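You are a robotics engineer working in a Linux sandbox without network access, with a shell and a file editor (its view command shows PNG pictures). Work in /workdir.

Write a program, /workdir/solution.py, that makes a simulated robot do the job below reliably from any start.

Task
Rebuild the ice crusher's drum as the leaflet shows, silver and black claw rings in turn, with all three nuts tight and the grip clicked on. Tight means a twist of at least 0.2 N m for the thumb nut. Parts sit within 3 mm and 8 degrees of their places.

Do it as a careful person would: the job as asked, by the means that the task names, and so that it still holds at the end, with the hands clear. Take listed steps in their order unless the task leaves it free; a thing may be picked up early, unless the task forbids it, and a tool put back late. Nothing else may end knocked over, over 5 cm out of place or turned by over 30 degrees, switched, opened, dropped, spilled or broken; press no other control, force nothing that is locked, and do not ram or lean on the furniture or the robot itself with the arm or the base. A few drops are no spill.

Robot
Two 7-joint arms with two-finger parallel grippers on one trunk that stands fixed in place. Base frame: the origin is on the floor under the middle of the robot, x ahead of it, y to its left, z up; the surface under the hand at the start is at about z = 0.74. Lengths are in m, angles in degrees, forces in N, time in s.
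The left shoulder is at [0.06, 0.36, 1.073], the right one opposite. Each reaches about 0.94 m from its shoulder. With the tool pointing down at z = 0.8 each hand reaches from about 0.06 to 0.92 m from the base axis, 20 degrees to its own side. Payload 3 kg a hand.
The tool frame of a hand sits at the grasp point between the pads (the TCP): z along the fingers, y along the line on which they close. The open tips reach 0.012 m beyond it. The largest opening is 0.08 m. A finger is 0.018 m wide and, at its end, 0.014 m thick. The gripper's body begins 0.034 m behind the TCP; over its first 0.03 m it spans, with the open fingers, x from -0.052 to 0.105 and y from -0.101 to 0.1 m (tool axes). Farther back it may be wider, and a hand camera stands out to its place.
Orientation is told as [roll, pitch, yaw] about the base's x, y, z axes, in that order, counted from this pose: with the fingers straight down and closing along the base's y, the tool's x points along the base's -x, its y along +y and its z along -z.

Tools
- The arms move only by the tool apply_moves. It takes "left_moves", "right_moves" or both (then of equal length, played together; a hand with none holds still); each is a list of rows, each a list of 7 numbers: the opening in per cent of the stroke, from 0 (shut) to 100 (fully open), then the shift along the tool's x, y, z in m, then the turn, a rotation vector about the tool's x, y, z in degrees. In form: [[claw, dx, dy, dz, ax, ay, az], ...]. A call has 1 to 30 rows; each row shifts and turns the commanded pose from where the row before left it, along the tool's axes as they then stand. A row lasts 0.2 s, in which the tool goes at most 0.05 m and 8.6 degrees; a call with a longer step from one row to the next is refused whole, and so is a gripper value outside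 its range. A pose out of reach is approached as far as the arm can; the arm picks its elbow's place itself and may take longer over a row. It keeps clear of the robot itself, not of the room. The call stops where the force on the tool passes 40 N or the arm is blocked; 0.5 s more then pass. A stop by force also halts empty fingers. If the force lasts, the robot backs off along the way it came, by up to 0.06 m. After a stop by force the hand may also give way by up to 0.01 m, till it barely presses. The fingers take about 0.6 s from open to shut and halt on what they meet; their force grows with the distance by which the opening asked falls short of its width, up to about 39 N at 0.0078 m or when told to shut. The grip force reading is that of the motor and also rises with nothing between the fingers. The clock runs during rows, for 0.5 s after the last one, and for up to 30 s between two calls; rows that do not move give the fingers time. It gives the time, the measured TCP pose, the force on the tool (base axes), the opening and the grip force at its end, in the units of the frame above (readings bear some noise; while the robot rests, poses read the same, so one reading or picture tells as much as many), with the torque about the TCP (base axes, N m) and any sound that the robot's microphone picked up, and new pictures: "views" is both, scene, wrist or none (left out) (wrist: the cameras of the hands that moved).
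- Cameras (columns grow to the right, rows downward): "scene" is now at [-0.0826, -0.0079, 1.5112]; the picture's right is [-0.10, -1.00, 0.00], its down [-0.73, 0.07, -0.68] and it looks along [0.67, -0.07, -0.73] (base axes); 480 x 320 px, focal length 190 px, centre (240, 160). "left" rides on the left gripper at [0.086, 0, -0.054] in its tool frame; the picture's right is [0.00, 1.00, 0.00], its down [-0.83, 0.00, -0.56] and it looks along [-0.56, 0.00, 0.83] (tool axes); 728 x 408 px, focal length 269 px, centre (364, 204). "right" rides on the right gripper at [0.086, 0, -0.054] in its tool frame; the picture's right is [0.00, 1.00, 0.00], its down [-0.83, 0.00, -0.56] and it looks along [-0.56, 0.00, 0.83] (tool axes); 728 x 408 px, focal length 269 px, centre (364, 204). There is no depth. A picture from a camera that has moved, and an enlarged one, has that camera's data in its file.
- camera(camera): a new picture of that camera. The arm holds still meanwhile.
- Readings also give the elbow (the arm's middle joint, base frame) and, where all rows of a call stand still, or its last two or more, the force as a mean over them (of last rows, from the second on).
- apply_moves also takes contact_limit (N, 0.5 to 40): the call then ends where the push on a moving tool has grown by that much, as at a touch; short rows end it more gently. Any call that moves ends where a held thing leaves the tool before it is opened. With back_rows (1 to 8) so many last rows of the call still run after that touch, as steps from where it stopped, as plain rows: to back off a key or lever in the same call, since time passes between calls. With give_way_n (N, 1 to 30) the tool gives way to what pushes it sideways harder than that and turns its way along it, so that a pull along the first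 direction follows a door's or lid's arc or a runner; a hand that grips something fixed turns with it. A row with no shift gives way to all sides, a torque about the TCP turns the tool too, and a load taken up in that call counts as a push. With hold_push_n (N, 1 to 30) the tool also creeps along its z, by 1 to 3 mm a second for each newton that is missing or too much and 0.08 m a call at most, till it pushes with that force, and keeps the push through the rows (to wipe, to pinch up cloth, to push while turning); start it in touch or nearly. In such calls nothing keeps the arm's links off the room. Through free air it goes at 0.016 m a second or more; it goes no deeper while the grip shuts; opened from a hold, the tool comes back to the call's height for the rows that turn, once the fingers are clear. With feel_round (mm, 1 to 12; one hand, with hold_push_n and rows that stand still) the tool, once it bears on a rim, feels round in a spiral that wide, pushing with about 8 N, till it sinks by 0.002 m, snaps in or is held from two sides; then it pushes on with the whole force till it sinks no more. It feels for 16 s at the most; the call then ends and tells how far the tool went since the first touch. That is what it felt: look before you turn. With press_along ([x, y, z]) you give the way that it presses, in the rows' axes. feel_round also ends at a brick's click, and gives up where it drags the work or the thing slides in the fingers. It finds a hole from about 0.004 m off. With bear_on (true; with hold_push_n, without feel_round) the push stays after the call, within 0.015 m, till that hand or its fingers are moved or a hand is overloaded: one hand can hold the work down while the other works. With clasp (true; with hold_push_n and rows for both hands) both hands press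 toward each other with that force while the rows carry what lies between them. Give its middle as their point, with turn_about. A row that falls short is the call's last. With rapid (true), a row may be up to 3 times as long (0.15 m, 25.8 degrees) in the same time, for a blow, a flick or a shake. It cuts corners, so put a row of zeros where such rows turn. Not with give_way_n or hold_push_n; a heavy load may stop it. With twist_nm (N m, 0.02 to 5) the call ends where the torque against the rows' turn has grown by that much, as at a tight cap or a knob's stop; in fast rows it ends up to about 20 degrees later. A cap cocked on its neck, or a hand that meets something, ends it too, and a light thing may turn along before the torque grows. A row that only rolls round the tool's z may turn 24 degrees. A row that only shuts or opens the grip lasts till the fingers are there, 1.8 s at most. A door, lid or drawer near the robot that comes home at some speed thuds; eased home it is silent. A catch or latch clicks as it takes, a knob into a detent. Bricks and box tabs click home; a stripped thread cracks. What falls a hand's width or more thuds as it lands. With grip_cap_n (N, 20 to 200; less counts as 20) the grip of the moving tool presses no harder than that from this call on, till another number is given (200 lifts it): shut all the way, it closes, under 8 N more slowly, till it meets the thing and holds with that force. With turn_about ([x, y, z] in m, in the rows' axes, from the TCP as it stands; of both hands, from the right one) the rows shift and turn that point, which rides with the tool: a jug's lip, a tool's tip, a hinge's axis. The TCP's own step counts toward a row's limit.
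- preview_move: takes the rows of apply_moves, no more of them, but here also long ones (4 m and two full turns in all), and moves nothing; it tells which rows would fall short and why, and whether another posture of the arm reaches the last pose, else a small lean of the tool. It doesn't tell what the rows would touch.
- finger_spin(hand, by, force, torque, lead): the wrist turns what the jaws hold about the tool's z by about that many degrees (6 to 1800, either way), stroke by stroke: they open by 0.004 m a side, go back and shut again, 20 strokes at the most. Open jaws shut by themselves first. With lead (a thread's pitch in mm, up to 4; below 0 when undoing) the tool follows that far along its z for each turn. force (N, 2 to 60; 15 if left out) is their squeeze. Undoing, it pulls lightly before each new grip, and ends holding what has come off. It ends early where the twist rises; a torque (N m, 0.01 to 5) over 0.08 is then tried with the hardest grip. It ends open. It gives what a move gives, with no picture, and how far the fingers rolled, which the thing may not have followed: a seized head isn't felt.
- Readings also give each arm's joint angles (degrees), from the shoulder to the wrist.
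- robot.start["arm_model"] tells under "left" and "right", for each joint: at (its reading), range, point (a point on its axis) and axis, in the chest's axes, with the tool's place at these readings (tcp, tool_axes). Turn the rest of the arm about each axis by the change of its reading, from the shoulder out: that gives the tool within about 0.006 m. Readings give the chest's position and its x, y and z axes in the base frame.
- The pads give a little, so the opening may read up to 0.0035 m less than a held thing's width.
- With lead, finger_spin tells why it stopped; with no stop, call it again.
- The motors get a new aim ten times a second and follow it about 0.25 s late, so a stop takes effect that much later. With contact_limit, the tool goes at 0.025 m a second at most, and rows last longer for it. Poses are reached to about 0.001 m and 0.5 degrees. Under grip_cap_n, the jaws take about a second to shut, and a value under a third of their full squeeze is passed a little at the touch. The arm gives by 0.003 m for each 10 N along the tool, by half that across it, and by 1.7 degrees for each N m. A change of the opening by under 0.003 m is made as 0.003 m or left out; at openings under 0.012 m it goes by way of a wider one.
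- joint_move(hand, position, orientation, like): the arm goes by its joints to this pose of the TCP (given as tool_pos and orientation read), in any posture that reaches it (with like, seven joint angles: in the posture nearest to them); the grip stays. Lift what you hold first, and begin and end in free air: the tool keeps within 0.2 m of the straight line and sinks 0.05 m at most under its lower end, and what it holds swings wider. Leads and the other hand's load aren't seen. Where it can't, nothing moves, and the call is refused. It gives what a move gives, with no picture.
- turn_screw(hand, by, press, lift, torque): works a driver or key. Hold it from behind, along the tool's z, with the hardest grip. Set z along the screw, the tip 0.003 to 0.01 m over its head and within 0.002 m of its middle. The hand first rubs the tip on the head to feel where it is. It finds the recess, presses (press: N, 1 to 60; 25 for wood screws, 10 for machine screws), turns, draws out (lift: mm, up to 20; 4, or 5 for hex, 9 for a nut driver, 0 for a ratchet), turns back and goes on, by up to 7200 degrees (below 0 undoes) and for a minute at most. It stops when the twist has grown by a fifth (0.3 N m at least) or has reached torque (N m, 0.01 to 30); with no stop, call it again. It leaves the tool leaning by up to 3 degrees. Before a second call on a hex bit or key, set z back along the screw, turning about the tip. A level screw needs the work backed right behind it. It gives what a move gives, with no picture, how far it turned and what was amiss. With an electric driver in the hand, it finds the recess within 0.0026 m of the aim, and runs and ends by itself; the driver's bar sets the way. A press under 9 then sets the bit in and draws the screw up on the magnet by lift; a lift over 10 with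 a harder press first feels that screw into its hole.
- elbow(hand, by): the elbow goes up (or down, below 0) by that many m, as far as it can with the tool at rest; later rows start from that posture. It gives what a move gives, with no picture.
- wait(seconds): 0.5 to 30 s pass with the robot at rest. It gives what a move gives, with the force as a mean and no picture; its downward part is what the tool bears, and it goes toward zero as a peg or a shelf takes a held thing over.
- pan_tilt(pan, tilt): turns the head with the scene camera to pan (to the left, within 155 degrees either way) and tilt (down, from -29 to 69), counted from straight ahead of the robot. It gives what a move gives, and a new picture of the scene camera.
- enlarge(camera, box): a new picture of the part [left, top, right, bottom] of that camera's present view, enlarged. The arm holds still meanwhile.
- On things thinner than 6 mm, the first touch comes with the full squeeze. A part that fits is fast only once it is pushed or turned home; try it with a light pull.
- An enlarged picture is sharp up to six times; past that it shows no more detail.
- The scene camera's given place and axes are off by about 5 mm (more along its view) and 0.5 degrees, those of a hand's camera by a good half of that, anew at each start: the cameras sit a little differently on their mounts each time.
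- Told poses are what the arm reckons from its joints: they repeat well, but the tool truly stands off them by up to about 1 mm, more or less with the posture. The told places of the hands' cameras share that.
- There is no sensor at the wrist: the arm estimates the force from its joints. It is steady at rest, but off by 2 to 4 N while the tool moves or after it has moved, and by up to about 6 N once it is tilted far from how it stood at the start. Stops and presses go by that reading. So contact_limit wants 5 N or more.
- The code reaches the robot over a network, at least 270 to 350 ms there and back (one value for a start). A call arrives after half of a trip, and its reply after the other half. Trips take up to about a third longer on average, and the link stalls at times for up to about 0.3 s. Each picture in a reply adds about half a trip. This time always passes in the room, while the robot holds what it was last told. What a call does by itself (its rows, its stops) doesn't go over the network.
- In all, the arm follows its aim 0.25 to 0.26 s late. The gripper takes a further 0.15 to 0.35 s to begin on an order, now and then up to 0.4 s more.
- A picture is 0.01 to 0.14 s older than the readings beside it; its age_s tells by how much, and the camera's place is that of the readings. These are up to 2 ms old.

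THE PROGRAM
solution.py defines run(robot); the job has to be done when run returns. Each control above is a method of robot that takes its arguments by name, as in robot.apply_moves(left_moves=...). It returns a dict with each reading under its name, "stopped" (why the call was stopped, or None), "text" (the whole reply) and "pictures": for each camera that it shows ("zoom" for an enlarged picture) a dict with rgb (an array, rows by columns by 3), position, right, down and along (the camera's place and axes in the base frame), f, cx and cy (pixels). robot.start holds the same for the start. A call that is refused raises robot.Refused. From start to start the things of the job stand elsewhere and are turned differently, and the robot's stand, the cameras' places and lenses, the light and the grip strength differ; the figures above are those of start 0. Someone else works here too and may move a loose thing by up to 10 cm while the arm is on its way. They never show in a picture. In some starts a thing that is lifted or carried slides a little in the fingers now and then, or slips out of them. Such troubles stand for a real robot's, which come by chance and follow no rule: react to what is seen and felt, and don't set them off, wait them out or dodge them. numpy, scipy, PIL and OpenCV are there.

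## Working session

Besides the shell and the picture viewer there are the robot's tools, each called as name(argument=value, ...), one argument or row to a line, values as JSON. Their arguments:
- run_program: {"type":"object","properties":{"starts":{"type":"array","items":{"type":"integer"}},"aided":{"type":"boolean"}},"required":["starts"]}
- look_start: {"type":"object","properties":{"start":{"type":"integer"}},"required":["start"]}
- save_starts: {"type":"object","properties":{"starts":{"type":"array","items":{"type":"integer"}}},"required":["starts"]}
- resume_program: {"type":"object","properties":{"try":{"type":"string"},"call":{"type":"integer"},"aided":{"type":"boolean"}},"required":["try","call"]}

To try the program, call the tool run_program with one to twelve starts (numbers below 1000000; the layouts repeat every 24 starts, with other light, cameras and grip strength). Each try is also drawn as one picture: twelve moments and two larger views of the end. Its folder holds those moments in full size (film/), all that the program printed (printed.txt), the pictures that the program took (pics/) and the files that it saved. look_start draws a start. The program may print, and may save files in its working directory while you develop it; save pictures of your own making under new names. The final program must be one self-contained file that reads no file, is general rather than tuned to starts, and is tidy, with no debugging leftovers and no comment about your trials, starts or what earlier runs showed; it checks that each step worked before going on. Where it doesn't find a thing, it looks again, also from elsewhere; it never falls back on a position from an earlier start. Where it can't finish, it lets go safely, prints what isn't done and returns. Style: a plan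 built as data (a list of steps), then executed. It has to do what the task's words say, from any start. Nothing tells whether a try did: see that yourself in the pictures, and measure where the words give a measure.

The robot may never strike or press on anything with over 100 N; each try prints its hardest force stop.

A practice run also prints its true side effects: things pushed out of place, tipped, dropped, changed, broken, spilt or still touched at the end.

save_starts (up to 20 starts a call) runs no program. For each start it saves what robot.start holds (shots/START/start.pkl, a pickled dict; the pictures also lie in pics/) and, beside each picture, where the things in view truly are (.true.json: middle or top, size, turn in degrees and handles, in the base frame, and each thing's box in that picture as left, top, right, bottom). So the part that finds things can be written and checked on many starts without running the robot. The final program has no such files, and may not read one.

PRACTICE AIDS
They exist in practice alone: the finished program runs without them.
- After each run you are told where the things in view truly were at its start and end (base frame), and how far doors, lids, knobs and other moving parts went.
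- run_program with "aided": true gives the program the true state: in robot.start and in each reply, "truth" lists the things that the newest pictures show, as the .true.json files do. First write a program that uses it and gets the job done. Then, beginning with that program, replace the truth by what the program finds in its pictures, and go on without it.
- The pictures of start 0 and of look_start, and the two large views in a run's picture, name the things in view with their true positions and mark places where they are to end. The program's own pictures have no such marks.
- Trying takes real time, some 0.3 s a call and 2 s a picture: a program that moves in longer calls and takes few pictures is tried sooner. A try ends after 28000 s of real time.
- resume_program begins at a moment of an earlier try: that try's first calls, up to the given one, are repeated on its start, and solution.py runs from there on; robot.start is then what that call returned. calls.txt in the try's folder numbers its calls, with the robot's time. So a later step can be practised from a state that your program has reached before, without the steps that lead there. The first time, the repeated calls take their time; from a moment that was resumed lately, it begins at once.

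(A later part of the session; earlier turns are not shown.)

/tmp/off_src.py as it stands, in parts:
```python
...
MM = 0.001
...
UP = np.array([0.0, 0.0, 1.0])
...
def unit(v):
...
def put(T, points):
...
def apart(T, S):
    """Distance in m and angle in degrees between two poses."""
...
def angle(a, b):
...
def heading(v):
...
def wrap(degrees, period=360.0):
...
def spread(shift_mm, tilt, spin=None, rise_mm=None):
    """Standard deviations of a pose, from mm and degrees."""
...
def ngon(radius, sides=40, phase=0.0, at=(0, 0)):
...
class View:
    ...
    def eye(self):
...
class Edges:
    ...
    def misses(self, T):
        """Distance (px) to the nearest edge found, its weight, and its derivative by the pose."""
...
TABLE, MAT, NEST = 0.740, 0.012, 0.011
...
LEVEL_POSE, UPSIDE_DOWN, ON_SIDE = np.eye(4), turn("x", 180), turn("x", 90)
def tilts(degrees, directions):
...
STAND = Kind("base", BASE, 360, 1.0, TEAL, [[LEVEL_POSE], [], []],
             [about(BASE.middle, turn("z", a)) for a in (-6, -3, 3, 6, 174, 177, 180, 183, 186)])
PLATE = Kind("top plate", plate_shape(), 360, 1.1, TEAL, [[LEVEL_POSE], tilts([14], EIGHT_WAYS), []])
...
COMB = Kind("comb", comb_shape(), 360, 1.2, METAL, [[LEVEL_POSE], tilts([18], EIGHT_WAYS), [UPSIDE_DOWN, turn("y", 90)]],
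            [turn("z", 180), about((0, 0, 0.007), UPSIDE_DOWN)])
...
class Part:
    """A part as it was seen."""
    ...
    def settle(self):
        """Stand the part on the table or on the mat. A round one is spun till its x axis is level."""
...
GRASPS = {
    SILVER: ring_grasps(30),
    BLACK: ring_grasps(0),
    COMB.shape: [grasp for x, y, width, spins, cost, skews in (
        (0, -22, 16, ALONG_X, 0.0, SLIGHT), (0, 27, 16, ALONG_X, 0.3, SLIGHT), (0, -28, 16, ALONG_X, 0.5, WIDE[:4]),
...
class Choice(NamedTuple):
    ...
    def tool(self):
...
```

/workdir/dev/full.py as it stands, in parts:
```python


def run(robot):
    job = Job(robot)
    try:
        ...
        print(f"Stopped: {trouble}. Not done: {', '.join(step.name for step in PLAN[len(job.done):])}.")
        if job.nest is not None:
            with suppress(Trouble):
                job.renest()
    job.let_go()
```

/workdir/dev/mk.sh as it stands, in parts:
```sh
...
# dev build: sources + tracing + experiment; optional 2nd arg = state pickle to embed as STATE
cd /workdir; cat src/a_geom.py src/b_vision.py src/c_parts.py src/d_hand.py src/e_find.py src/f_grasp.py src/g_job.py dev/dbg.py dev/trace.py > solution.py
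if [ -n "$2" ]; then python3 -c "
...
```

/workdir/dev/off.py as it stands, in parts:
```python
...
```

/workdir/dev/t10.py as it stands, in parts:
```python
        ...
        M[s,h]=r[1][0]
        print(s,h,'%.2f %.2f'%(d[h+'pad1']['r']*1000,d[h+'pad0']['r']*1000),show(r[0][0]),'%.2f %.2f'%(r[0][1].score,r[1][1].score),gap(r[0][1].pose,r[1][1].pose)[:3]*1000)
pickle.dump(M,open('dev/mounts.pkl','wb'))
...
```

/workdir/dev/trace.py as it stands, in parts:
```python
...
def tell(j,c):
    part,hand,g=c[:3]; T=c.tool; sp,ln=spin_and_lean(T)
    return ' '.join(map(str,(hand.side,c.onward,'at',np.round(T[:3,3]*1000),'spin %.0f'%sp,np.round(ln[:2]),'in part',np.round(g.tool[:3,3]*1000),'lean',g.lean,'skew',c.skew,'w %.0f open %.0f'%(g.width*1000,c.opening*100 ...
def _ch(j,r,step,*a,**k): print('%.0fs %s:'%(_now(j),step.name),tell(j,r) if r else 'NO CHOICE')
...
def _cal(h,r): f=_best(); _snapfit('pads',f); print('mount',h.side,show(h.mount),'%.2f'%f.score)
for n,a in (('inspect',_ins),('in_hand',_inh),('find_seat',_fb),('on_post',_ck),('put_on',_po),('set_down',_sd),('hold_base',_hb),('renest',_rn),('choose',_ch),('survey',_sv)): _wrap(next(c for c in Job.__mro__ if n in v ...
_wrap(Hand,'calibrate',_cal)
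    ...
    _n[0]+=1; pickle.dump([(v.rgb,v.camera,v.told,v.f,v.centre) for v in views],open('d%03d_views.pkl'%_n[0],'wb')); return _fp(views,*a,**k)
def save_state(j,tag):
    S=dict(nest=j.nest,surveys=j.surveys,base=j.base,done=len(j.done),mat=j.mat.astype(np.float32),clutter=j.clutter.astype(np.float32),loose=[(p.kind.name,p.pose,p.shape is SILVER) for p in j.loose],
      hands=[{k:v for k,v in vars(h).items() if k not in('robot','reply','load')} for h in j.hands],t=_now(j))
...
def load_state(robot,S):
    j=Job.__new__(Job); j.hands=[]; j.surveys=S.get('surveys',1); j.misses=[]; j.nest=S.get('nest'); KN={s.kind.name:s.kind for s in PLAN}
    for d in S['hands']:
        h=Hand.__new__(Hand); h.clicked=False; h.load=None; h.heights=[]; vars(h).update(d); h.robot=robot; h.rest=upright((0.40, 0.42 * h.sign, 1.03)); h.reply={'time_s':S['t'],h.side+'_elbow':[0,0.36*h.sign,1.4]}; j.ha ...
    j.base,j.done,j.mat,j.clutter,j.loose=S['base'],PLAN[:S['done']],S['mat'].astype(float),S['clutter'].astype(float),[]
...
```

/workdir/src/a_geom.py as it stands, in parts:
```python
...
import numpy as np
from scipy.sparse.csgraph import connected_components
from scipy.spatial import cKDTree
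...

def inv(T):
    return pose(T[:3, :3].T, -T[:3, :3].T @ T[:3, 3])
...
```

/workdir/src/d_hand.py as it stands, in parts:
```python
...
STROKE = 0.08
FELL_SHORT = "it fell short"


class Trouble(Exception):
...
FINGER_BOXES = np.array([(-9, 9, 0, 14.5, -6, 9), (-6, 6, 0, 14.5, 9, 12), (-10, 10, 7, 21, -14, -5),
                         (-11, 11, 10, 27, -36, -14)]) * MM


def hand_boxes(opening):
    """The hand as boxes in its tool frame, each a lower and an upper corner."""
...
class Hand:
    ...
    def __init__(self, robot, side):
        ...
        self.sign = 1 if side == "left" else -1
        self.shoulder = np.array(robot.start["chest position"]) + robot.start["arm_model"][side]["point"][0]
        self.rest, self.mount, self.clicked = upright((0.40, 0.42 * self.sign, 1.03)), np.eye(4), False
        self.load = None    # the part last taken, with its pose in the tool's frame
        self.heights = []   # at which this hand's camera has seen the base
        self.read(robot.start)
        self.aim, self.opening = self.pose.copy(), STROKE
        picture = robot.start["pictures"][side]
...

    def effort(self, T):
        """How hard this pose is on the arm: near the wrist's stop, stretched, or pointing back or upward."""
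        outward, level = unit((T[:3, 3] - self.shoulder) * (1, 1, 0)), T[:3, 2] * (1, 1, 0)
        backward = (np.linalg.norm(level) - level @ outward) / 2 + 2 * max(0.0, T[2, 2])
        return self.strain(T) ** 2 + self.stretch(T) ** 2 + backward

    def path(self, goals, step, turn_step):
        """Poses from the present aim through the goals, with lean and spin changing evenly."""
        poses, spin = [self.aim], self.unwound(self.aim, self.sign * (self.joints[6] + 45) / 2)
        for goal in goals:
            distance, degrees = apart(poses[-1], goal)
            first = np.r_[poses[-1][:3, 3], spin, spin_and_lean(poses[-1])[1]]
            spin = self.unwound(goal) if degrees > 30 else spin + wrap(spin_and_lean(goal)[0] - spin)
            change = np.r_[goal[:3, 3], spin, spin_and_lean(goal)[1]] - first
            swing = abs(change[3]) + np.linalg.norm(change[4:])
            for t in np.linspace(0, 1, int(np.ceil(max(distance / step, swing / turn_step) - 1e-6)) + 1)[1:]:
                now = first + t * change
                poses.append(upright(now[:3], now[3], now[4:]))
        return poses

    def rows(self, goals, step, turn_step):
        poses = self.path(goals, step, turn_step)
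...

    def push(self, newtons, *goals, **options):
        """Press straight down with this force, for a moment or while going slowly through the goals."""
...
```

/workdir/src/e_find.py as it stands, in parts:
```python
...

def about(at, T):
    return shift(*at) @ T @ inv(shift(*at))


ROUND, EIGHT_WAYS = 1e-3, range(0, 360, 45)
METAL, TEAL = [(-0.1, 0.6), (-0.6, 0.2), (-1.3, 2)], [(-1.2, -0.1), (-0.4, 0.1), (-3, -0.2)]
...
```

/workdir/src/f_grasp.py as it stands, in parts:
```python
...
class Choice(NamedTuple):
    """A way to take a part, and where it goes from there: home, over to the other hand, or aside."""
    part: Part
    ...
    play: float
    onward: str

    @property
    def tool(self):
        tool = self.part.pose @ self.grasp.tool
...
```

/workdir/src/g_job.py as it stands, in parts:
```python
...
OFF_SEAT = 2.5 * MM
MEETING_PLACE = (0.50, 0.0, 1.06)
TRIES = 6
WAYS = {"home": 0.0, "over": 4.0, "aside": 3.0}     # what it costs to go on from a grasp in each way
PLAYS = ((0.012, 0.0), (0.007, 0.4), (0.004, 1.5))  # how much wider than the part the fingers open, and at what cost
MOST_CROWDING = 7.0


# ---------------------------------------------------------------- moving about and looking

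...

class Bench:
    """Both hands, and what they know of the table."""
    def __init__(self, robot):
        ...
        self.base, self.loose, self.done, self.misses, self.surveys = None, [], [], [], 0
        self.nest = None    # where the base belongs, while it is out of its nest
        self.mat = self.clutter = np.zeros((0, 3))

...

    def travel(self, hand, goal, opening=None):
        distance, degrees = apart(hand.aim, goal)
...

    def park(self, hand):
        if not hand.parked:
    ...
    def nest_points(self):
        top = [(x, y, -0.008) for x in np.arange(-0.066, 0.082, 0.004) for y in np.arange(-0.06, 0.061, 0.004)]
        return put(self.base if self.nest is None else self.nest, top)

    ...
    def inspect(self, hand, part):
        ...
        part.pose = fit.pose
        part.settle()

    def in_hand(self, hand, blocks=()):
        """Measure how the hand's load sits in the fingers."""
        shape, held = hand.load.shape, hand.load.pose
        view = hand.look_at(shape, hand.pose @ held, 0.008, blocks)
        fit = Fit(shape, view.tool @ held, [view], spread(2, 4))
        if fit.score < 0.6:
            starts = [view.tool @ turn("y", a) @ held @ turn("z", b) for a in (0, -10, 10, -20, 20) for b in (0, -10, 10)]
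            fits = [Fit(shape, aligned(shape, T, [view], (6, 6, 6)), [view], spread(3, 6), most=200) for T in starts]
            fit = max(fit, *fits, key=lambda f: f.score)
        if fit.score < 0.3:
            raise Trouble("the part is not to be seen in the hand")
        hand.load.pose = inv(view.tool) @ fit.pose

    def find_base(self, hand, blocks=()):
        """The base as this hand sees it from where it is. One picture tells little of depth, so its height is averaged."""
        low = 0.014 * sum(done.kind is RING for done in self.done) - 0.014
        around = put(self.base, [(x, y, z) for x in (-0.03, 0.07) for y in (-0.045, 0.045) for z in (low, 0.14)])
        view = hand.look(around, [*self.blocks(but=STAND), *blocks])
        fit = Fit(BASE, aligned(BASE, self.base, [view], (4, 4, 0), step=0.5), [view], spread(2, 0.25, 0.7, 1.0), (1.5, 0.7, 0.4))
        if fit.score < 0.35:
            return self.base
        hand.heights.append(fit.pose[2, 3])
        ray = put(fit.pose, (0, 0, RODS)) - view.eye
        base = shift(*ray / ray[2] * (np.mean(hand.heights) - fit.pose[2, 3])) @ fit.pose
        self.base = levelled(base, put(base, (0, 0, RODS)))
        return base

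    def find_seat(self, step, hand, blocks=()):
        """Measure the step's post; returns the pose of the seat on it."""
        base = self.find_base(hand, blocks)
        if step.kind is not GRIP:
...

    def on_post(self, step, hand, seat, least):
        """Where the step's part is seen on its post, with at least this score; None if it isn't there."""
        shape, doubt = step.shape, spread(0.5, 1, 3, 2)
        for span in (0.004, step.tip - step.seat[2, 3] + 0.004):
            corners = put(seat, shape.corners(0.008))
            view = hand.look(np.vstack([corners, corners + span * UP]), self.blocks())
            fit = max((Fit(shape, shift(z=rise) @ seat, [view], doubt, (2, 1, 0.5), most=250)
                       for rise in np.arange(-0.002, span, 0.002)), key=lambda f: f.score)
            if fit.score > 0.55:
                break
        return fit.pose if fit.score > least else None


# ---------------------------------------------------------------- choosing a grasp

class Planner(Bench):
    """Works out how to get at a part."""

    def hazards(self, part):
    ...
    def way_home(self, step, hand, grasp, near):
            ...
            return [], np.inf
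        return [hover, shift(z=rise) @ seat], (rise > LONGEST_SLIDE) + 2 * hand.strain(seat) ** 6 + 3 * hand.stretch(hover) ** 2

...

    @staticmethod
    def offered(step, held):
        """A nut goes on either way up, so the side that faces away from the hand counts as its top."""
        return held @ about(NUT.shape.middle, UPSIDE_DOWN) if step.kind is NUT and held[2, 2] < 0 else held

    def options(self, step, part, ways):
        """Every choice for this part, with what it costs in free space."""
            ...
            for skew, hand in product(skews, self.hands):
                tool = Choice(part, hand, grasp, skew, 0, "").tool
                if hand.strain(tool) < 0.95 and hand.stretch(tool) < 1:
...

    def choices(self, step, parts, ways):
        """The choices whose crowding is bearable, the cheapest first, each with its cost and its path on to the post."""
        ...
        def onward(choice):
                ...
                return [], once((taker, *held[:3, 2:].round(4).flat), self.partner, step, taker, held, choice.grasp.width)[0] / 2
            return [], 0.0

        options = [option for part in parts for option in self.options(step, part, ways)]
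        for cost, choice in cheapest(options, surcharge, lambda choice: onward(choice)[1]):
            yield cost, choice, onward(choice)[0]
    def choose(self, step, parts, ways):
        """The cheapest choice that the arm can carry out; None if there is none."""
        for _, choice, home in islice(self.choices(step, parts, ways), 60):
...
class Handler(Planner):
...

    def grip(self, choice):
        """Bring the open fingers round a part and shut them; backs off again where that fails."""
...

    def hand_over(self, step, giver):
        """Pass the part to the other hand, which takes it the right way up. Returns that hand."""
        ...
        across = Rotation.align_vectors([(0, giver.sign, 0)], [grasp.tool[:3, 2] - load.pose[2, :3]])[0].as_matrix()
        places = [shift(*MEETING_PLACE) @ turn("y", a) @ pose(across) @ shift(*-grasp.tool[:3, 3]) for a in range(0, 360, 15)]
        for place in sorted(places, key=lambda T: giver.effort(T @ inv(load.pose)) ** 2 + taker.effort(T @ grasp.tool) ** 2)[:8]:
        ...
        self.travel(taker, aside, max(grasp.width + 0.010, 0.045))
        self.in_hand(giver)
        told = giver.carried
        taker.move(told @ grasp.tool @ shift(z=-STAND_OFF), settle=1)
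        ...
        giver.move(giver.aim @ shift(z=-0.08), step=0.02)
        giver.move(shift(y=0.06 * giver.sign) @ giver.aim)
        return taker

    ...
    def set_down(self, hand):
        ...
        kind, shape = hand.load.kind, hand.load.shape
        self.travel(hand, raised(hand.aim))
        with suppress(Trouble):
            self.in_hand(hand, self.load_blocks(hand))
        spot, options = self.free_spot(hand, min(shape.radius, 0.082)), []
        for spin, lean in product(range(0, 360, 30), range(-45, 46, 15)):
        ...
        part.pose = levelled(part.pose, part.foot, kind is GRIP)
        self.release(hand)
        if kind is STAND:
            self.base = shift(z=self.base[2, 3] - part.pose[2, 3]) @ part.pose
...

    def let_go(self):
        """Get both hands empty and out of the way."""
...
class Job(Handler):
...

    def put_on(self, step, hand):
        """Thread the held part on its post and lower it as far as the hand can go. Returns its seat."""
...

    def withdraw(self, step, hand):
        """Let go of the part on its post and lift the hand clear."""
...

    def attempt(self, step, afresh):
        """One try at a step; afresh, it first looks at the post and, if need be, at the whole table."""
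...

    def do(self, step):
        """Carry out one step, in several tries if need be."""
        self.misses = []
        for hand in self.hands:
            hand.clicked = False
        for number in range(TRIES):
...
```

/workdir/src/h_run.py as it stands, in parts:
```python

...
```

View /workdir/dev/m.png

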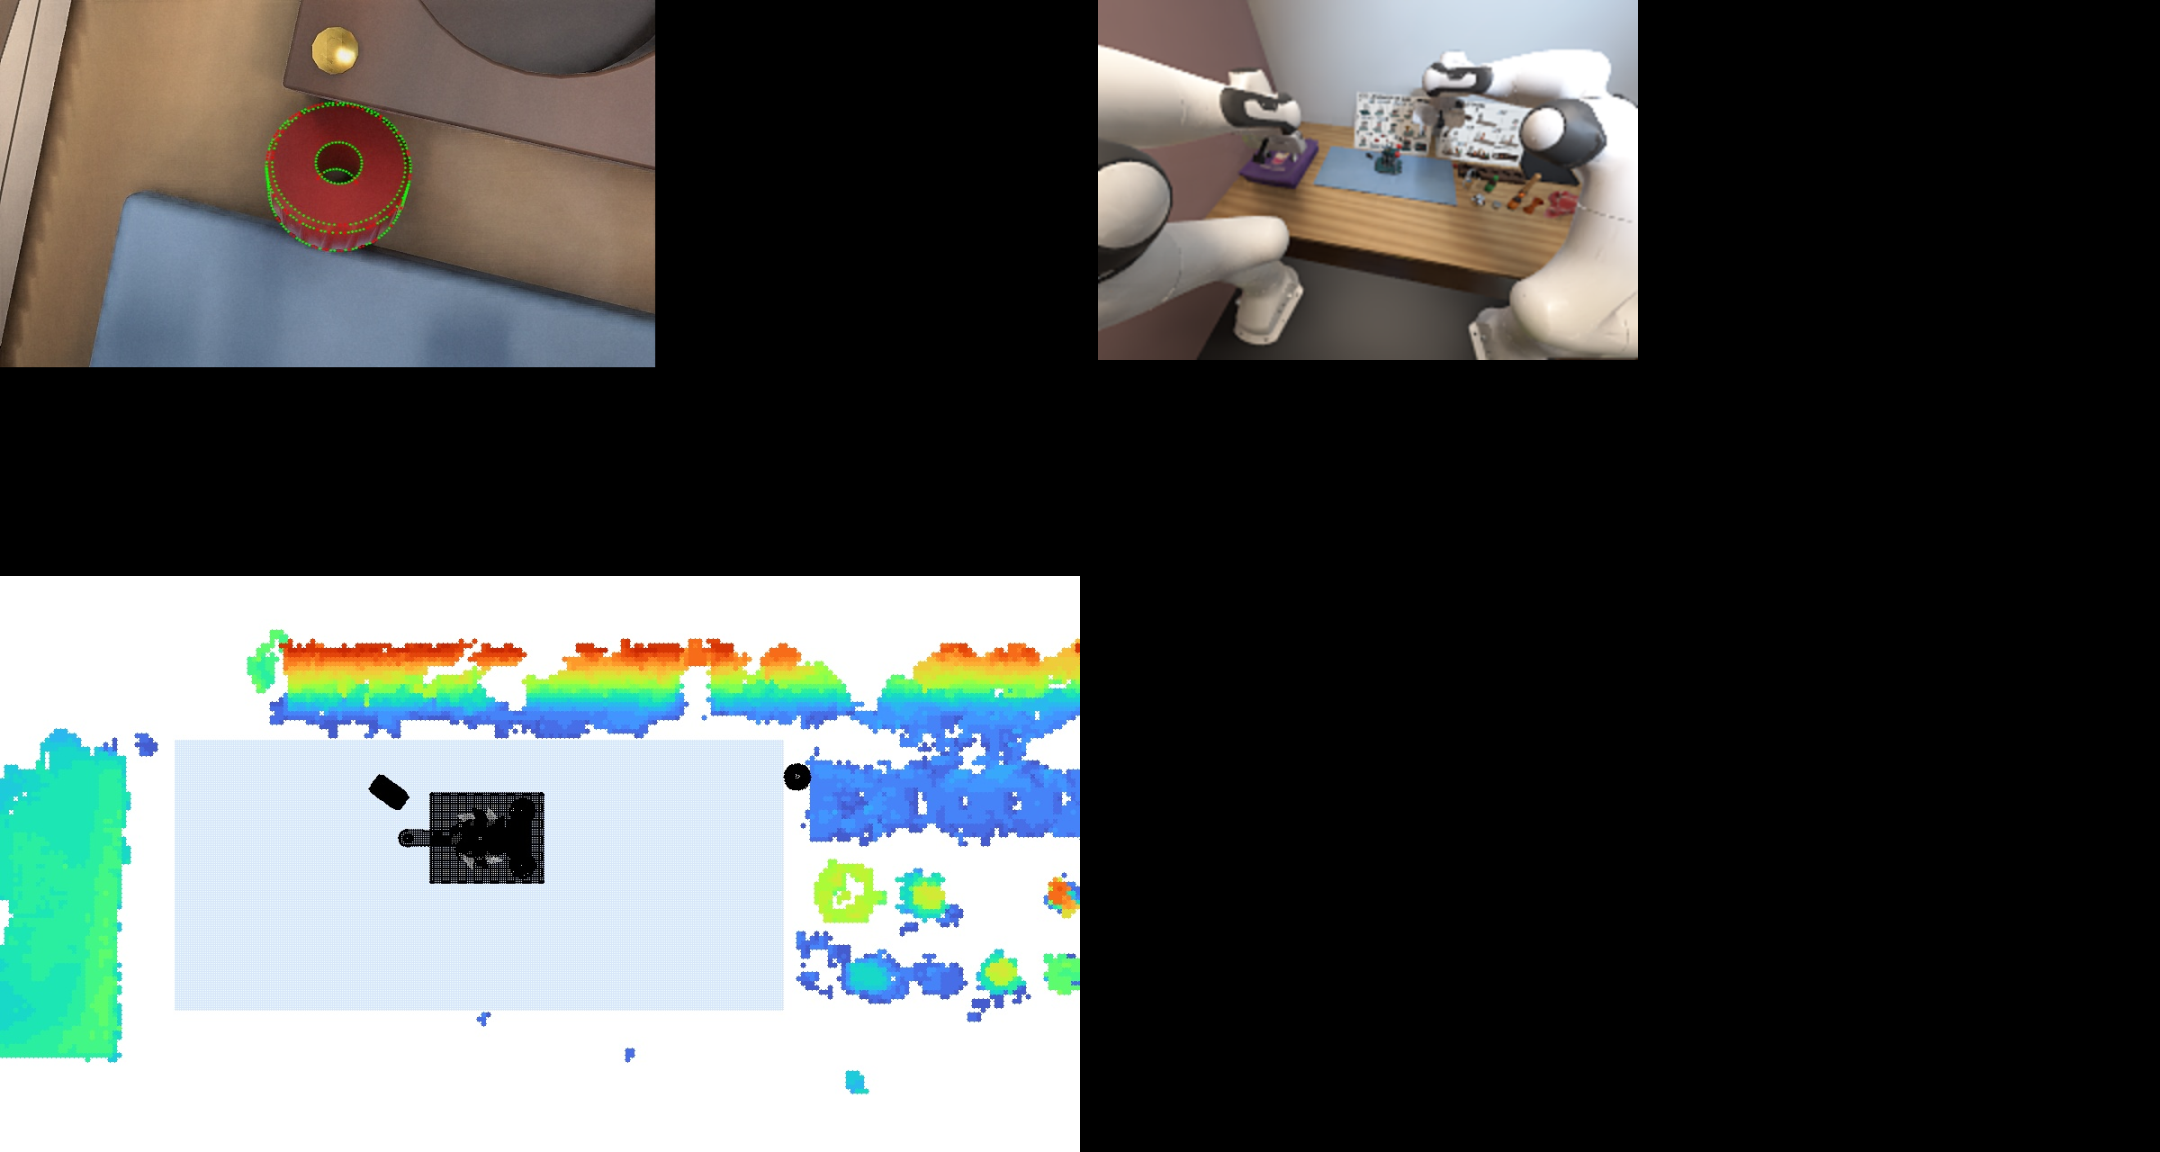

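```bash
cd /workdir; cp -r src src_bak_026
python3 - <<'P'
p='src/a_geom.py'; s=open(p).read()
s=s.replace("from scipy.sparse.csgraph","from scipy.ndimage import binary_closing\nfrom scipy.optimize import least_squares\nfrom scipy.sparse.csgraph")
s=s.replace('''def inv(T):''','''def about(at, T):
    return shift(*at) @ T @ shift(*np.negative(at))


def inv(T):''')
open(p,'w').write(s)
p='src/e_find.py'; s=open(p).read()
s=s.replace('''def about(at, T):
    return shift(*at) @ T @ inv(shift(*at))


''','')
open(p,'w').write(s)
p='src/d_hand.py'; s=open(p).read()
s=s.replace('''FELL_SHORT = "it fell short"
''','''FELL_SHORT = "it fell short"
EASY_JOINTS, EASY_SPANS = np.array([(0, 15, 0, 100, 0, 90, -45), (120, 90, 40, 65, 150, 70, 150)])
''')
s=s.replace('''        self.shoulder = np.array(robot.start["chest position"]) + robot.start["arm_model"][side]["point"][0]
''','''        self.chest, self.model = np.array(robot.start["chest position"]), robot.start["arm_model"][side]
        self.shoulder = self.chest + self.model["point"][0]
''')
a=s.index('    def effort(self, T):'); b=s.index('    def path(self')
s=s[:a]+'''    def effort(self, T):
        return self.strain(T) ** 2 + self.stretch(T) ** 2

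    def tool_at(self, joints):
        turns = Rotation.from_rotvec(self.model["axis"] * (joints - self.model["at"])[:, None], degrees=True).as_matrix()
        T = shift(*self.chest)
        for point, R in zip(self.model["point"], turns):
            T = T @ pose(R, point - R @ point)
        return T @ pose(np.transpose(self.model["tool_axes"]), self.model["tcp"])

    def posture(self, T):
        """The cost and the joint angles of the easiest way to hold this pose: elbow up, far from the stops."""
        def misfit(joints):
            return np.r_[gap(self.tool_at(joints), T) * np.repeat((200, 40), 3), ((joints - EASY_JOINTS) / EASY_SPANS) ** 2]

        fits = [least_squares(misfit, EASY_JOINTS + (0, 0, 0, 0, 0, 0, roll), bounds=np.transpose(self.model["range"]),
                              x_scale=30, ftol=1e-3, max_nfev=40) for roll in (-90, 90)]
        best = min(fits, key=lambda fit: fit.cost)
        return best.cost, best.x

'''+s[b:]
s=s.replace('''    def push(self, newtons''','''    def swing(self, goal, joints):
        """Go by the joints to this pose, in the posture nearest to these angles; returns as move does."""
        orientation = Rotation.from_matrix((goal @ DOWN)[:3, :3]).as_euler("xyz", degrees=True)
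        reply = self.read(self.call("joint_move", hand=self.side, position=goal[:3, 3].tolist(),
                                    orientation=orientation.tolist(), like=joints.tolist()))
        self.aim = self.pose.copy()
        return reply["stopped"]

    def push(self, newtons''')
open(p,'w').write(s)
p='dev/trace.py'; s=open(p).read()
s=s.replace("h.robot=robot;","h.robot=robot; h.chest,h.model=_ARM[h.side] if 'model' not in d else (h.chest,h.model);")
s=s.replace("def save_state","""_ARM={'left':(np.array([0,0,1.073]),dict(at=[5.48,-8.67,4.8,125.17,0.8,63.47,9.85],range=[[-164,164],[-99,99],[-164,164],[6,174],[-164,164],[-33,179],[-209,119]],point=[[0.06,0.36,0.0],[0.06,0.36,0.0],[0.0126,0.3646,0.3124],[0.0928,0.3499,0.3248],[0.4674,0.2836,0.2271],[0.4674,0.2836,0.2271],[0.5541,0.2685,0.1201]],axis=[[0,0,-1.0],[0.0955,0.9954,0],[0.1501,-0.0144,-0.9886],[0.1775,0.984,0.0126],[-0.8815,0.1533,0.4466],[0.1714,0.9852,0.0001],[-0.0001,-0.0001,1.0]],tcp=[0.5541,0.2685,0.0201],tool_axes=[[-1.0,0.0004,-0.0001],[0.0004,1.0,0.0001],[0.0001,0.0001,-1.0]])),
'right':(np.array([0,0,1.073]),dict(at=[13.58,3.97,5.02,115.19,-0.39,60.83,18.78],range=[[-164,164],[-99,99],[-164,164],[6,174],[-164,164],[-33,179],[-209,119]],point=[[0.06,-0.36,0.0],[0.06,-0.36,0.0],[0.0813,-0.3549,0.3152],[0.1593,-0.3286,0.3096],[0.515,-0.2082,0.1946],[0.515,-0.2082,0.1946],[0.5984,-0.1799,0.0876]],axis=[[0,0,1.0],[-0.2348,0.972,0],[0.0673,0.0163,0.9976],[-0.3187,0.9478,0.0061],[0.8269,0.2812,-0.487],[-0.3219,0.9468,0.0001],[0.0003,0.0002,-1.0]],tcp=[0.5984,-0.1799,-0.0124],tool_axes=[[-1.0,0.0001,-0.0003],[0.0001,1.0,0.0002],[0.0003,0.0002,-1.0]]))}
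def save_state""")
open(p,'w').write(s)
P
cat > dev/t30.py <<'P'
from off import *
j=JOB(26,'18',2)
L,R=j.hands
print(show(R.tool_at(np.array([124.8,-53.1,-89.3,132.4,34.9,17.8,-151.7]))@DOWN), show(L.tool_at(np.array([14.9,57.,19.8,59.3,-17.8,66.2,-57.4]))@DOWN))
rng=np.random.default_rng(0)
for step in (PLAN[-1],PLAN[1],PLAN[0],PLAN[13],PLAN[16]):
    j.done=PLAN[:PLAN.index(step)] if step is not PLAN[-1] else PLAN[:-1]
    G=[g for g in GRASPS[step.shape] if g.lean>=(60 if step is PLAN[-1] else 150)]
    n=0
    for k in rng.permutation(len(G))[:12]:
        g=G[k]; giver=j.hands[k%2]; taker=j.other(giver); held=inv(g.tool)
        c,grasp=j.partner(step,taker,held,g.width)
        if grasp is None: continue
        t=time.time()
        across = Rotation.align_vectors([(0, giver.sign, 0)], [grasp.tool[:3, 2] - held[2, :3]])[0].as_matrix()
        places = [shift(0.54,0,1.04) @ turn("y", a) @ pose(across) @ shift(*-grasp.tool[:3, 3]) for a in range(0, 360, 30)]
        res=[(giver.posture(T@g.tool),taker.posture(T@grasp.tool)) for T in places]
        a,b=min(res,key=lambda r:r[0][0]+r[1][0])
        print(step.name,g.lean,'%.2f %.2f'%(a[0],b[0]),a[1].round(),b[1].round(),'%.1fs'%(time.time()-t))
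        n+=1
        if n>=3: break
P
cd dev; python3 t30.py
```

```text
[ 543.64   -6.99 1057.12  -63.55  -37.89  163.19] [757.34  14.68 891.45   0.04  -0.31 -90.73]
grip 135 0.05 0.05 [ 12.  14.   7. 120.  79.  74. -89.] [ 14.  14.   7. 119.  80.  73.   1.] 0.6s
grip 105 0.17 0.07 [ 28.   7.  -5. 125.  73.  58.  57.] [ 29.   7.  -3. 123.  73.  56.   9.] 0.7s
grip 135 0.23 0.15 [ 21.   4.   2. 132.  96.  55.  53.] [ 26.   5.   0. 130.  97.  53. -57.] 0.7s
comb 1 165 0.09 0.10 [  9.  18.   9. 123.  95.  77. -88.] [ 11.  14.   8. 125.  96.  76.   3.] 0.7s
comb 1 165 0.22 0.18 [  13.   16.    7.  128.  101.   70. -145.] [ 14.  11.   8. 128. 100.  69.  40.] 0.7s
comb 1 180 0.13 0.14 [ 10.  13.   9. 126. 103.  76.   9.] [ 11.  13.   9. 129. 105.  76. -84.] 0.7s
silver ring 1 165 0.20 0.19 [   9.   13.    9.  132.  111.   81. -111.] [ 11.  14.  10. 131. 112.  79. -21.] 0.8s
silver ring 1 165 0.09 0.10 [  8.  14.   8. 126.  94.  81. -72.] [ 10.  15.   9. 125.  96.  79. -26.] 0.7s
silver ring 1 165 0.16 0.13 [ 12.  10.   7. 130. 100.  70.  33.] [ 14.  10.   7. 129. 102.  69. -57.] 0.7s
bush 150 0.07 0.12 [  7.  21.   9. 120.  91.  89. -39.] [   8.   21.    9.  119.   91.   88. -128.] 0.7s
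bush 150 0.26 0.20 [   8.   18.   10.  131.  114.   89. -137.] [  8.  18.  12. 130. 115.  88. -47.] 0.7s
bush 150 0.26 0.21 [   8.   17.   10.  132.  115.   88. -132.] [  8.  18.  11. 131. 116.  87. -43.] 0.7s
crank 165 0.15 0.16 [ 13.  13.   8. 129. 103.  69.  14.] [ 15.  10.   7. 130. 104.  68.  16.] 0.7s
crank 180 0.19 0.23 [ 11.  10.   9. 129. 104.  76.  39.] [  12.   13.    8.  129.  105.   77. -144.] 0.7s
crank 165 0.15 0.19 [  12.    6.    6.  128.   96.   72. -126.] [ 14.  11.   8. 128.  99.  70.  48.] 0.7s
```

```bash
cd /workdir; python3 - <<'P'
p='src/f_grasp.py'; s=open(p).read()
s=s.replace('''    """A way to take a part, and where it goes from there: home, over to the other hand, or aside."""''','''    """A way to take a part, and where it goes from there: home, over to the other hand, or aside. Or a way to push it."""''')
s=s.replace('''    onward: str

''','''    onward: str
    push: np.ndarray = None

''')
open(p,'w').write(s)

p='src/g_job.py'; s=open(p).read()
def cut(a,b,new):
    global s
    i=s.index(a); k=s.index(b,i); s=s[:i]+new+s[k:]
def rep(a,b):
    global s
    assert s.count(a)==1,(s.count(a),a); s=s.replace(a,b)
rep('''MEETING_PLACE = (0.50, 0.0, 1.06)
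TRIES = 6
''','''MEETING_PLACE, TURNING_PLACE = (0.54, 0.0, 1.04), (0.52, 0.22, 1.12)
TRIES = 8
''')
rep('''MOST_CROWDING = 7.0
''','''MOST_CROWDING = 7.0
SHOVES = ngon(0.06, 16) @ np.eye(2, 3)
LEANS = np.vstack([(0, 0), ngon(20, 8), ngon(40, 8)]) @ np.eye(2, 3)
''')
rep('''        self.nest = None    # where the base belongs, while it is out of its nest
''','')
cut('    def travel(self, hand, goal, opening=None):','    def park(self','''    def swing(self, hand, goal):
        """Turn the hand a long way, to point as it does in the goal, high up on its own side."""
        start, end = (pose(T[:3, :3], np.multiply(TURNING_PLACE, (1, hand.sign, 1))) for T in (hand.aim, goal))
        unhindered(hand.sweep(raised(hand.aim), start) or hand.swing(end, hand.posture(goal)[1]))

    def travel(self, hand, goal, opening=None):
        if angle(hand.aim[:3, 2], -UP) > 55 or hand.sideways:
            self.swing(hand, goal)
        distance, degrees = apart(hand.aim, goal)
        unhindered(hand.sweep(*([goal] if distance < 0.02 and degrees < 10 else self.route(hand, goal)), opening=opening))

'''.replace("angle(hand.aim[:3, 2], -UP) > 55 or hand.sideways","hand.offering").replace("            self.swing(hand, goal)\n","            self.swing(hand, goal)\n            hand.offering = False\n"))
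rep('''class Bench:''','''def unhindered(stopped):
    if stopped:
        raise Trouble(f"the hand was stopped on its way: {stopped}")


class Bench:''')
rep('''        return put(self.base if self.nest is None else self.nest, top)''','''        return put(self.base, top)''')
rep('''top = [(x, y, -0.008) for''','''top = [(x, y, -0.008 * (abs(x - 0.007) > 0.063 or abs(y) > 0.05))
               for''')

cut('    def on_post(self','# ---------------------------------------------------------------- choosing','''    def on_post(self, step, hand, seat, least):
        """Where the step's part is seen: on its seat with at least this score, or clearly caught above it; else None."""
        shape, corners, span = step.shape, put(seat, step.shape.corners(0.008)), step.tip - step.seat[2, 3] + 0.006

        def best(rises, cants, doubt):
            view = hand.look(np.vstack([corners, corners + rises[-1] * UP]), self.blocks())
            fits = [Fit(shape, shift(z=rise) @ seat @ cant, [view], doubt, (2.5, 1, 0.5), most=200) for rise in rises for cant in cants]
            return max(((fit.score, fit.pose) for fit in fits if fit.pose[2, 3] > seat[2, 3] - 3.5 * MM), key=lambda f: f[0], default=(0, None))

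        score, seated = best(np.array([-2, 0, 2]) * MM, [LEVEL_POSE], spread(0.5, 1, 3, 2))
        if score < 0.6:
            caught_score, caught = best(np.arange(0, span, 0.003), tilts([0], [0]) + tilts([7, 14], (0, 90, 180, 270)), spread(2, 4, 4, 2))
            if caught_score > max(0.55, score + 0.1):
                return caught
        return seated if score > least else None


''')
rep('''(rise > LONGEST_SLIDE) +''','''3 * (rise > LONGEST_SLIDE) +''')
rep('''    def choices(self, step, parts, ways):''','''    def shoves(self, part):
        """Every choice to push this part toward free space with a finger's end, with what it costs in free space."""
        points, middle, foot = part.points()[::5], part.middle, part.foot[2]
        tall = [cKDTree(things[:, :2]) for things in (self.nest_points(), self.clutter)]
        kerbs = cKDTree(np.vstack([self.nest_points(), self.clutter, self.mat[:len(self.mat) * (foot < TABLE + MAT / 2)]])[:, :2])

        def drawback(push):
            blocked = [(kerbs.query(points[:, :2] + t * push[:2])[0] < 3.5 * MM).mean() for t in np.linspace(0, 1, 7)]
            return 40 * (max(blocked) - blocked[0]) + 60 * sum(max(0, 0.1 - tree.query((middle + push)[:2])[0]) for tree in tall)

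        rises = [rise for rise in (0.003, 0.008, 0.014) if rise < np.ptp(points[:, 2]) - 0.006]
        for cost, push in sorted(((drawback(push), push) for push in SHOVES), key=lambda option: option[0])[:6]:
            way = unit(push)
            behind = ((points - middle) @ way)[np.abs((points - middle) @ np.cross(UP, way)) < 0.014].min() - 0.005
            for spin, lean, side, opening in product(range(0, 360, 30), LEANS, (1, -1), (0.0, STROKE)):
                turned = upright((0, 0, 0), spin, lean)
                end = put(turned, (FINGER_END + (0, opening / 2, 0)) * (1, side, 1))
                at = middle - end.mean(0) + way * (behind - ((end - end.mean(0)) @ way).max())
                for rise, hand in product(rises, self.hands):
                    tool = shift(*at[:2], foot + rise - end[:, 2].min()) @ turned
                    choice = Choice(part, hand, Grasp(inv(part.pose) @ tool, opening, 0, 0, ()), 0, 0, "shove", push)
                    yield cost + 100 * rise + np.linalg.norm(lean) / 25 + self.awkwardness(hand, tool), choice

    def choices(self, step, parts, ways):''')
cut('''                tool = Choice(part, hand, grasp, skew, 0, "").tool''','''    def shoves(''','''                cost = grasp.cost + tilt / 25 + abs(skew) / 15 + self.awkwardness(hand, Choice(part, hand, grasp, skew, 0, "").tool)
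                for way, (play, extra) in product(onward, PLAYS):
                    yield cost + extra + onward[way], Choice(part, hand, grasp, skew, play, way)

''')
rep('''    def options(self, step, part, ways):''','''    def awkwardness(self, hand, tool):
        """The cost of reaching across, near the arm's limits, or to a pose that has failed before."""
        strain, stretch = hand.strain(tool), hand.stretch(tool)
        failed = sum(np.less(apart(miss, tool), (0.012, 25)).all() for miss in self.misses)
        return 4 * max(0, -hand.sign * tool[1, 3]) + strain ** 4 + 2 * stretch ** 2 + 4 * failed if strain < 0.95 and stretch < 1 else np.inf

    def options(self, step, part, ways):''')
rep('''            return [], 0.0

        options = [option for part in parts for option in self.options(step, part, ways)]
''','''            if choice.onward == "shove":
                path, around = [shift(*choice.push * t) @ choice.tool for t in (0.33, 0.67, 1)], hazards[choice.part]
                cost = max(crowding(tool, choice.opening, around[:3] + around[4:], MOST_CROWDING) for tool in path)
                return path, cost if cost < MOST_CROWDING else np.inf
            return [], 0.0

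        options = [option for part in parts for option in (self.options(step, part, ways) if ways else self.shoves(part))]
''')
rep('''        """The cheapest choice that the arm can carry out; None if there is none."""''','''        """The cheapest choice that the arm can carry out; None if there is none. With no ways to go on, it is a shove."""''')

cut('    def grip(self, choice):','    def hand_over(','''    def reach_in(self, choice):
        """Bring the fingers from the stand-off to their place at a part; tells whether they got there."""
        hand, tool = choice.hand, choice.tool
        hand.move(tool @ shift(z=-STAND_OFF), opening=choice.opening, settle=1)
        for _ in range(2):
            if not hand.move(tool, contact_limit=8, step=0.01, settle=1):
                break
        return apart(hand.pose, tool)[0] < 3 * MM

    def back_out(self, choice):
        self.misses.append(choice.tool)
        choice.hand.jaws(choice.opening)
        choice.hand.move(choice.tool @ shift(z=-STAND_OFF), step=0.02)
        raise Trouble(f"the fingers did not get at the {choice.part.kind.name}")

    def grip(self, choice):
        """Bring the open fingers round a part and shut them."""
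        part, hand, width = choice.part, choice.hand, choice.grasp.width
        if not (self.reach_in(choice) and width - 4.5 * MM < hand.jaws(0) < max(width, choice.opening - choice.play) + 4.5 * MM):
            self.back_out(choice)
        hand.load = Part(part.kind, inv(hand.pose) @ choice.tool @ inv(choice.grasp.tool), part.shape)

    def close_in(self, step, choice, ways):
        """Go to the chosen part and look at it from near by; returns the choice that suits what is seen there."""
        part, hazards = choice.part, self.hazards(choice.part)[:3]
        for looks_left in (2, 1, 0):
            planned, cost = choice.tool, crowding(choice.tool, choice.opening, hazards)
            self.go(choice.hand, planned @ shift(z=-STAND_OFF), max(choice.opening, 0.045))
            self.inspect(choice.hand, part)
            as_planned = np.less(apart(choice.tool, planned), (0.008, 7)).all()
            if as_planned and crowding(choice.tool, choice.opening, hazards) < cost + 2 or not looks_left:
                return choice
            choice = self.choose(step, [part], ways)
            if choice is None:
                raise Trouble(f"there is no way to get at the {part.kind.name}")

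    def take(self, choice):
        """Pick a part up. One that sits on its post is only gripped."""
        self.grip(choice)
        if choice.part in self.loose:
            self.loose.remove(choice.part)
            lifted = shift(z=0.008) @ choice.tool
            choice.hand.move(lifted, lifted @ shift(z=-STAND_OFF), step=0.02)
        if not choice.hand.holding:
            raise Trouble(f"the {choice.part.kind.name} has left the fingers")

    def shove(self, choice):
        """Push a part out of its corner, and look where it has got to."""
        if not self.reach_in(choice):
            self.back_out(choice)
        hand = choice.hand
        hand.move(shift(*choice.push) @ choice.tool, contact_limit=12, step=0.005)
        hand.move(shift(*choice.push * -0.08) @ hand.aim)
        hand.move(hand.aim @ shift(z=-STAND_OFF), step=0.02)
        self.loose.remove(choice.part)
        self.misses = []
        self.survey()

''')
cut('''        places = [shift(*MEETING_PLACE)''','''        self.in_hand(giver)
        told''','''        places = [shift(*MEETING_PLACE) @ turn("y", a) @ pose(across) @ shift(*-grasp.tool[:3, 3]) for a in range(0, 360, 20)]
        place = min(places, key=lambda T: giver.posture(T @ inv(load.pose))[0] + taker.posture(T @ grasp.tool)[0])
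        offer, ready = place @ inv(load.pose), place @ grasp.tool @ shift(z=-STAND_OFF)
        for hand, goal in ((taker, ready), (giver, offer)):
            hand.offering = True
            self.swing(hand, goal)
        unhindered(giver.move(offer, settle=1))
        unhindered(taker.move(shift(y=0.08 * taker.sign) @ ready, opening=max(grasp.width + 0.010, 0.045)))
''')
rep('''        giver.move(shift(y=0.06 * giver.sign) @ giver.aim)
''','''        self.park(giver)
''')
rep('''    @staticmethod
    def release(hand):
        hand.jaws(hand.width + 0.012)
        hand.move(hand.aim @ shift(z=-STAND_OFF), step=0.02, settle=1)

''','')
rep('''        self.travel(hand, raised(hand.aim))
        with suppress(Trouble):
            self.in_hand(hand, self.load_blocks(hand))
        spot, options = self.free_spot(hand, min(shape.radius, 0.082)), []''','''        self.travel(hand, hand.rest if hand.offering else raised(hand.aim))
        with suppress(Trouble):
            self.in_hand(hand, self.blocks())
        spot, options = self.free_spot(hand, shape.radius), []''')
cut('''        self.release(hand)
        if kind is STAND:''','''    def let_go(self):''','''        part.settle()
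        self.loose.append(part)
        hand.jaws(hand.width + 0.012)
        hand.move(hand.aim @ shift(z=-STAND_OFF), step=0.02)
        return part

    def pick(self, step, caught=None):
        """Get the part that has caught on the post, or else a loose one, into a hold that is fit to bring it home.

        Returns the hand that has it.
        """
        ways, put_aside = ({"home": 0.0} if caught else WAYS), None
        for _ in range(6):
            parts = [caught or put_aside] if caught or put_aside else [part for part in self.loose if part.shape is step.shape]
            if not parts:
                raise Trouble(f"no {step.kind.name} for it is to be seen")
            choice = self.choose(step, parts, ways)
            if not caught and (choice is None or len(self.misses) >= 2):
                shove, put_aside = self.choose(step, parts, None), None
                if shove:
                    self.shove(self.close_in(step, shove, None))
                    continue
            if choice is None:
                break
            choice = self.close_in(step, choice, ways)
            self.take(choice)
            if choice.onward != "aside":
                return choice.hand if choice.onward == "home" else self.hand_over(step, choice.hand)
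            put_aside = self.set_down(choice.hand)
        raise Trouble(f"there is no way to take the {step.kind.name}")

''')

cut('    def put_on(self','    def withdraw(','''    def lower(self, hand, lowest, slack):
        """Lower the hand to this pose, coaxing its load where it catches; tells whether it got there within the slack."""
        def wiggle():
            hand.push(8, *(about(hand.carried[:3, 3], turn("z", a)) @ hand.aim for a in (4, -4, 0)), twist_nm=0.4)

        for coax in (None, lambda: hand.push(10), wiggle, lambda: hand.push(10, feel_round=2)):
            if coax:
                coax()
                lowest = shift(z=min(0.0, lowest[2, 3] - hand.pose[2, 3])) @ hand.pose
            hand.move(lowest, step=0.005, contact_limit=8, settle=1)
            if not hand.holding:
                raise Trouble(f"the {hand.load.kind.name} has left the fingers")
            if hand.pose[2, 3] < lowest[2, 3] + slack:
                return True
        return False

    def put_on(self, step, hand):
        """Thread the held part on its post and lower it as far as the hand can go. Returns its seat.

        What goes on both rods is canted, so that the hole next to the fingers enters first and draws the other into line.
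        """
        height, bottom, both_rods = step.seat[2, 3], step.seat[2, 3] + step.shape.low[2], step.kind in (COMB, PLATE)
        for _ in range(4):
            tool = self.seated(step, hand, hand.load.pose, hand.pose)
            self.go(hand, shift(z=HOVER - bottom) @ tool)
            self.in_hand(hand, self.blocks())
            seat = self.find_seat(step, hand, [(step.shape, hand.carried)])
            spin = heading((inv(seat) @ tool @ hand.load.pose)[:3, 0])
            tool = seat @ turn("z", spin - wrap(spin, step.kind.period)) @ inv(hand.load.pose)
            rise = self.release_height(tool, hand.width + 0.006) + 0.5 * MM
            base, entry = seat @ inv(step.seat), shift(z=step.tip - bottom) @ tool
            side = np.sign(put(inv(base), tool[:3, 3])[1]) * both_rods
            entry = base @ about((0.047, 0.03 * side, RODS), turn("x", -2.7 * side)) @ inv(base) @ entry
            hand.move(shift(z=0.005) @ entry, step=0.02, contact_limit=12, settle=1)
            if both_rods:
                if not self.lower(hand, shift(z=-0.007) @ entry, 3 * MM):
                    continue
                tool = shift(*gap(hand.aim, entry)[:2]) @ tool
                hand.move(shift(z=hand.aim[2, 3] - tool[2, 3] - 1 * MM) @ tool, contact_limit=12)
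            if self.lower(hand, shift(z=rise) @ tool, max(1 * MM, step.threaded + 1 * MM - height - rise)):
                if both_rods:
                    self.in_hand(hand, self.blocks())
                if not both_rods or angle(hand.carried[:3, 2], UP) < 5 and hand.carried[2, 3] < base[2, 3] + RODS - 0.006:
                    return seat
        raise Trouble("it does not go on its post")

''')
cut('    def attempt(self','    def do(self','''    def sight(self, step):
        """Look for the step's part on its post, from several sides. Returns a hand above it, the seat and the part's pose."""
        place = put(self.base @ step.seat, (0, 0, 0))
        hand = self.hands[int(place[1] < 0)]
        for spin in (0, 60, -60):
            self.go(hand, upright((*place[:2], self.base[2, 3] + 0.2), spin), 0.05)
            seat = self.find_seat(step, hand)
            part = self.on_post(step, hand, seat, 0.5)
            if part is not None:
                break
        return hand, seat, part

    def attempt(self, step, afresh):
        """One try at a step; afresh, it first looks at the post, if the part got so far, and else at the whole table."""
        hand, seat, part = self.sight(step) if self.at_post else (None, None, None)
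        if part is None and (afresh or not self.surveys):
            self.survey()
        if part is None or step.finish == "slide" and part[2, 3] > seat[2, 3] + OFF_SEAT:
            self.at_post = part is not None
            hand = self.pick(step, None if part is None else Part(step.kind, part, step.shape))
            self.at_post = True
            seat, part = self.put_on(step, hand), hand.carried
        felt_home = getattr(self, step.finish)(step, hand, seat, part)
        part = self.on_post(step, hand, seat, 0.5 if felt_home else 0.38)
        if not felt_home if part is None else part[2, 3] > seat[2, 3] + OFF_SEAT:
            raise Trouble("it is not on its seat")

''')
rep('''        self.misses = []
        for hand in self.hands:
            hand.clicked''','''        self.misses, self.at_post = [], False
        for hand in self.hands:
            hand.clicked''')
open(p,'w').write(s)

p='src/d_hand.py'; s=open(p).read()
rep('''        self.load = None    # the part last taken, with its pose in the tool's frame
        self.heights = []   # at which this hand's camera has seen the base
''','''        self.load = None        # the part last taken, with its pose in the tool's frame
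        self.heights = []       # at which this hand's camera has seen the base
        self.offering = False   # whether it points sideways, toward the other hand
''')
rep('''def hand_boxes(''','''FINGER_END = np.array(list(product((-9, 9), (0, 14.5), (3, 11)))) * MM


def hand_boxes(''')
s=s.replace('''(-11, 11, 10, 27, -36, -14)]) * MM


FINGER_END''','''(-11, 11, 10, 27, -36, -14)]) * MM
FINGER_END''')
open(p,'w').write(s)
p='src/h_run.py'; s=open(p).read()
rep('''        if job.nest is not None:
            with suppress(Trouble):
                job.renest()
''','')
open(p,'w').write(s)
p='dev/trace.py'; s=open(p).read()
s=s.replace("('hold_base',_hb),('renest',_rn),","").replace("nest=j.nest,","").replace("j.nest=S.get('nest');","j.at_post=False;").replace("h.load=None;","h.load=None; h.offering=False;")
s=s.replace("""'crowd %.1f'%crowding(T,c.opening,j.hazards(part))""","""'crowd %.1f'%crowding(T,c.opening,j.hazards(part)),'' if c.push is None else np.round(c.push*1000)""")
open(p,'w').write(s)
P
cp src/h_run.py dev/full.py; dev/mk.sh full.py; cat dev/t28.py
cat > dev/t31.py <<'P'
from off import *
def end_state(n):
    j=load_state(None,pickle.load(open(f'/workdir/dev/lay/{n}/state_00.pkl','rb'))); return j
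for n,k in ((1,18),(3,18),(5,17)):
    j=end_state(n); step=PLAN[k]; j.done=PLAN[:k]
    parts=[p for p in j.loose if p.shape is step.shape]
    if k==17: parts=[min(parts,key=lambda p:np.linalg.norm(p.middle[:2]-(0.777,-0.283)))]
    j.loose=parts; print('layout',n,show(j.base),show(parts[0].pose),parts[0].middle*1000)
    t=time.time()
    for c,ch,_ in islice(j.choices(step,parts,None),3): print('  %.1f'%c,tell(j,ch),'%.0fs'%(time.time()-t))
P
cd dev; python3 t31.py
```

```text
# offline plan through a layout
from off import *
import time,sys
def LAY(s): return load_state(None,pickle.load(open(f'/workdir/dev/lay/{s}/state_00.pkl','rb')))
if __name__=='__main__':
  for s in sys.argv[1:]:
    j=LAY(s); print('=====',s,np.round(j.base[:3,3]*1000))
    for step in PLAN:
        t=time.time(); parts=[p for p in j.loose if p.shape is step.shape]
        r=next(j.choices(step,parts,WAYS),None); t=time.time()-t
        if r is None:
            print(step.name,'NONE %.0fs'%t,np.round(parts[0].middle*1000)); j.loose.remove(parts[0])
        else:
            if r[0]>3 or t>10: print(step.name,'cost %.1f %.0fs'%(r[0],t),tell(j,r[1]))
            j.loose.remove(r[1].part)
        j.done.append(step)
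layout 1 [756.63  16.01 768.33   0.24   0.1  -89.94] [ 851.94   -9.69  762.98   89.93   -0.   -138.01] [838.56   5.18 763.01]
layout 3 [709.01  15.6  764.49  -0.09   0.07 -89.95] [ 814.79  -54.05  762.85   88.08    0.   -119.12] [797.32 -44.32 763.52]
layout 5 [708.32  66.64 766.7    0.16   0.14 -89.79] [ 776.55 -282.25  746.34   30.32    0.      1.12] [ 776.61 -285.28  751.52]
  12.4 right shove at [ 802. -241.  780.] spin -0 [ 14. -14.] in part [26. 52.  8.] lean 0 skew 0 w 80 open 80 crowd 0.6 [-60.   0.   0.] 3s
  13.1 right shove at [ 837. -298.  798.] spin 60 [-28. -28.] in part [60. 11. 53.] lean 0 skew 0 w 80 open 80 crowd 0.3 [-60.   0.   0.] 4s
  13.2 right shove at [ 803. -291.  759.] spin -0 [-14. -14.] in part [27. -1. 15.] lean 0 skew 0 w 0 open 0 crowd 1.1 [-60.   0.   0.] 4s
```

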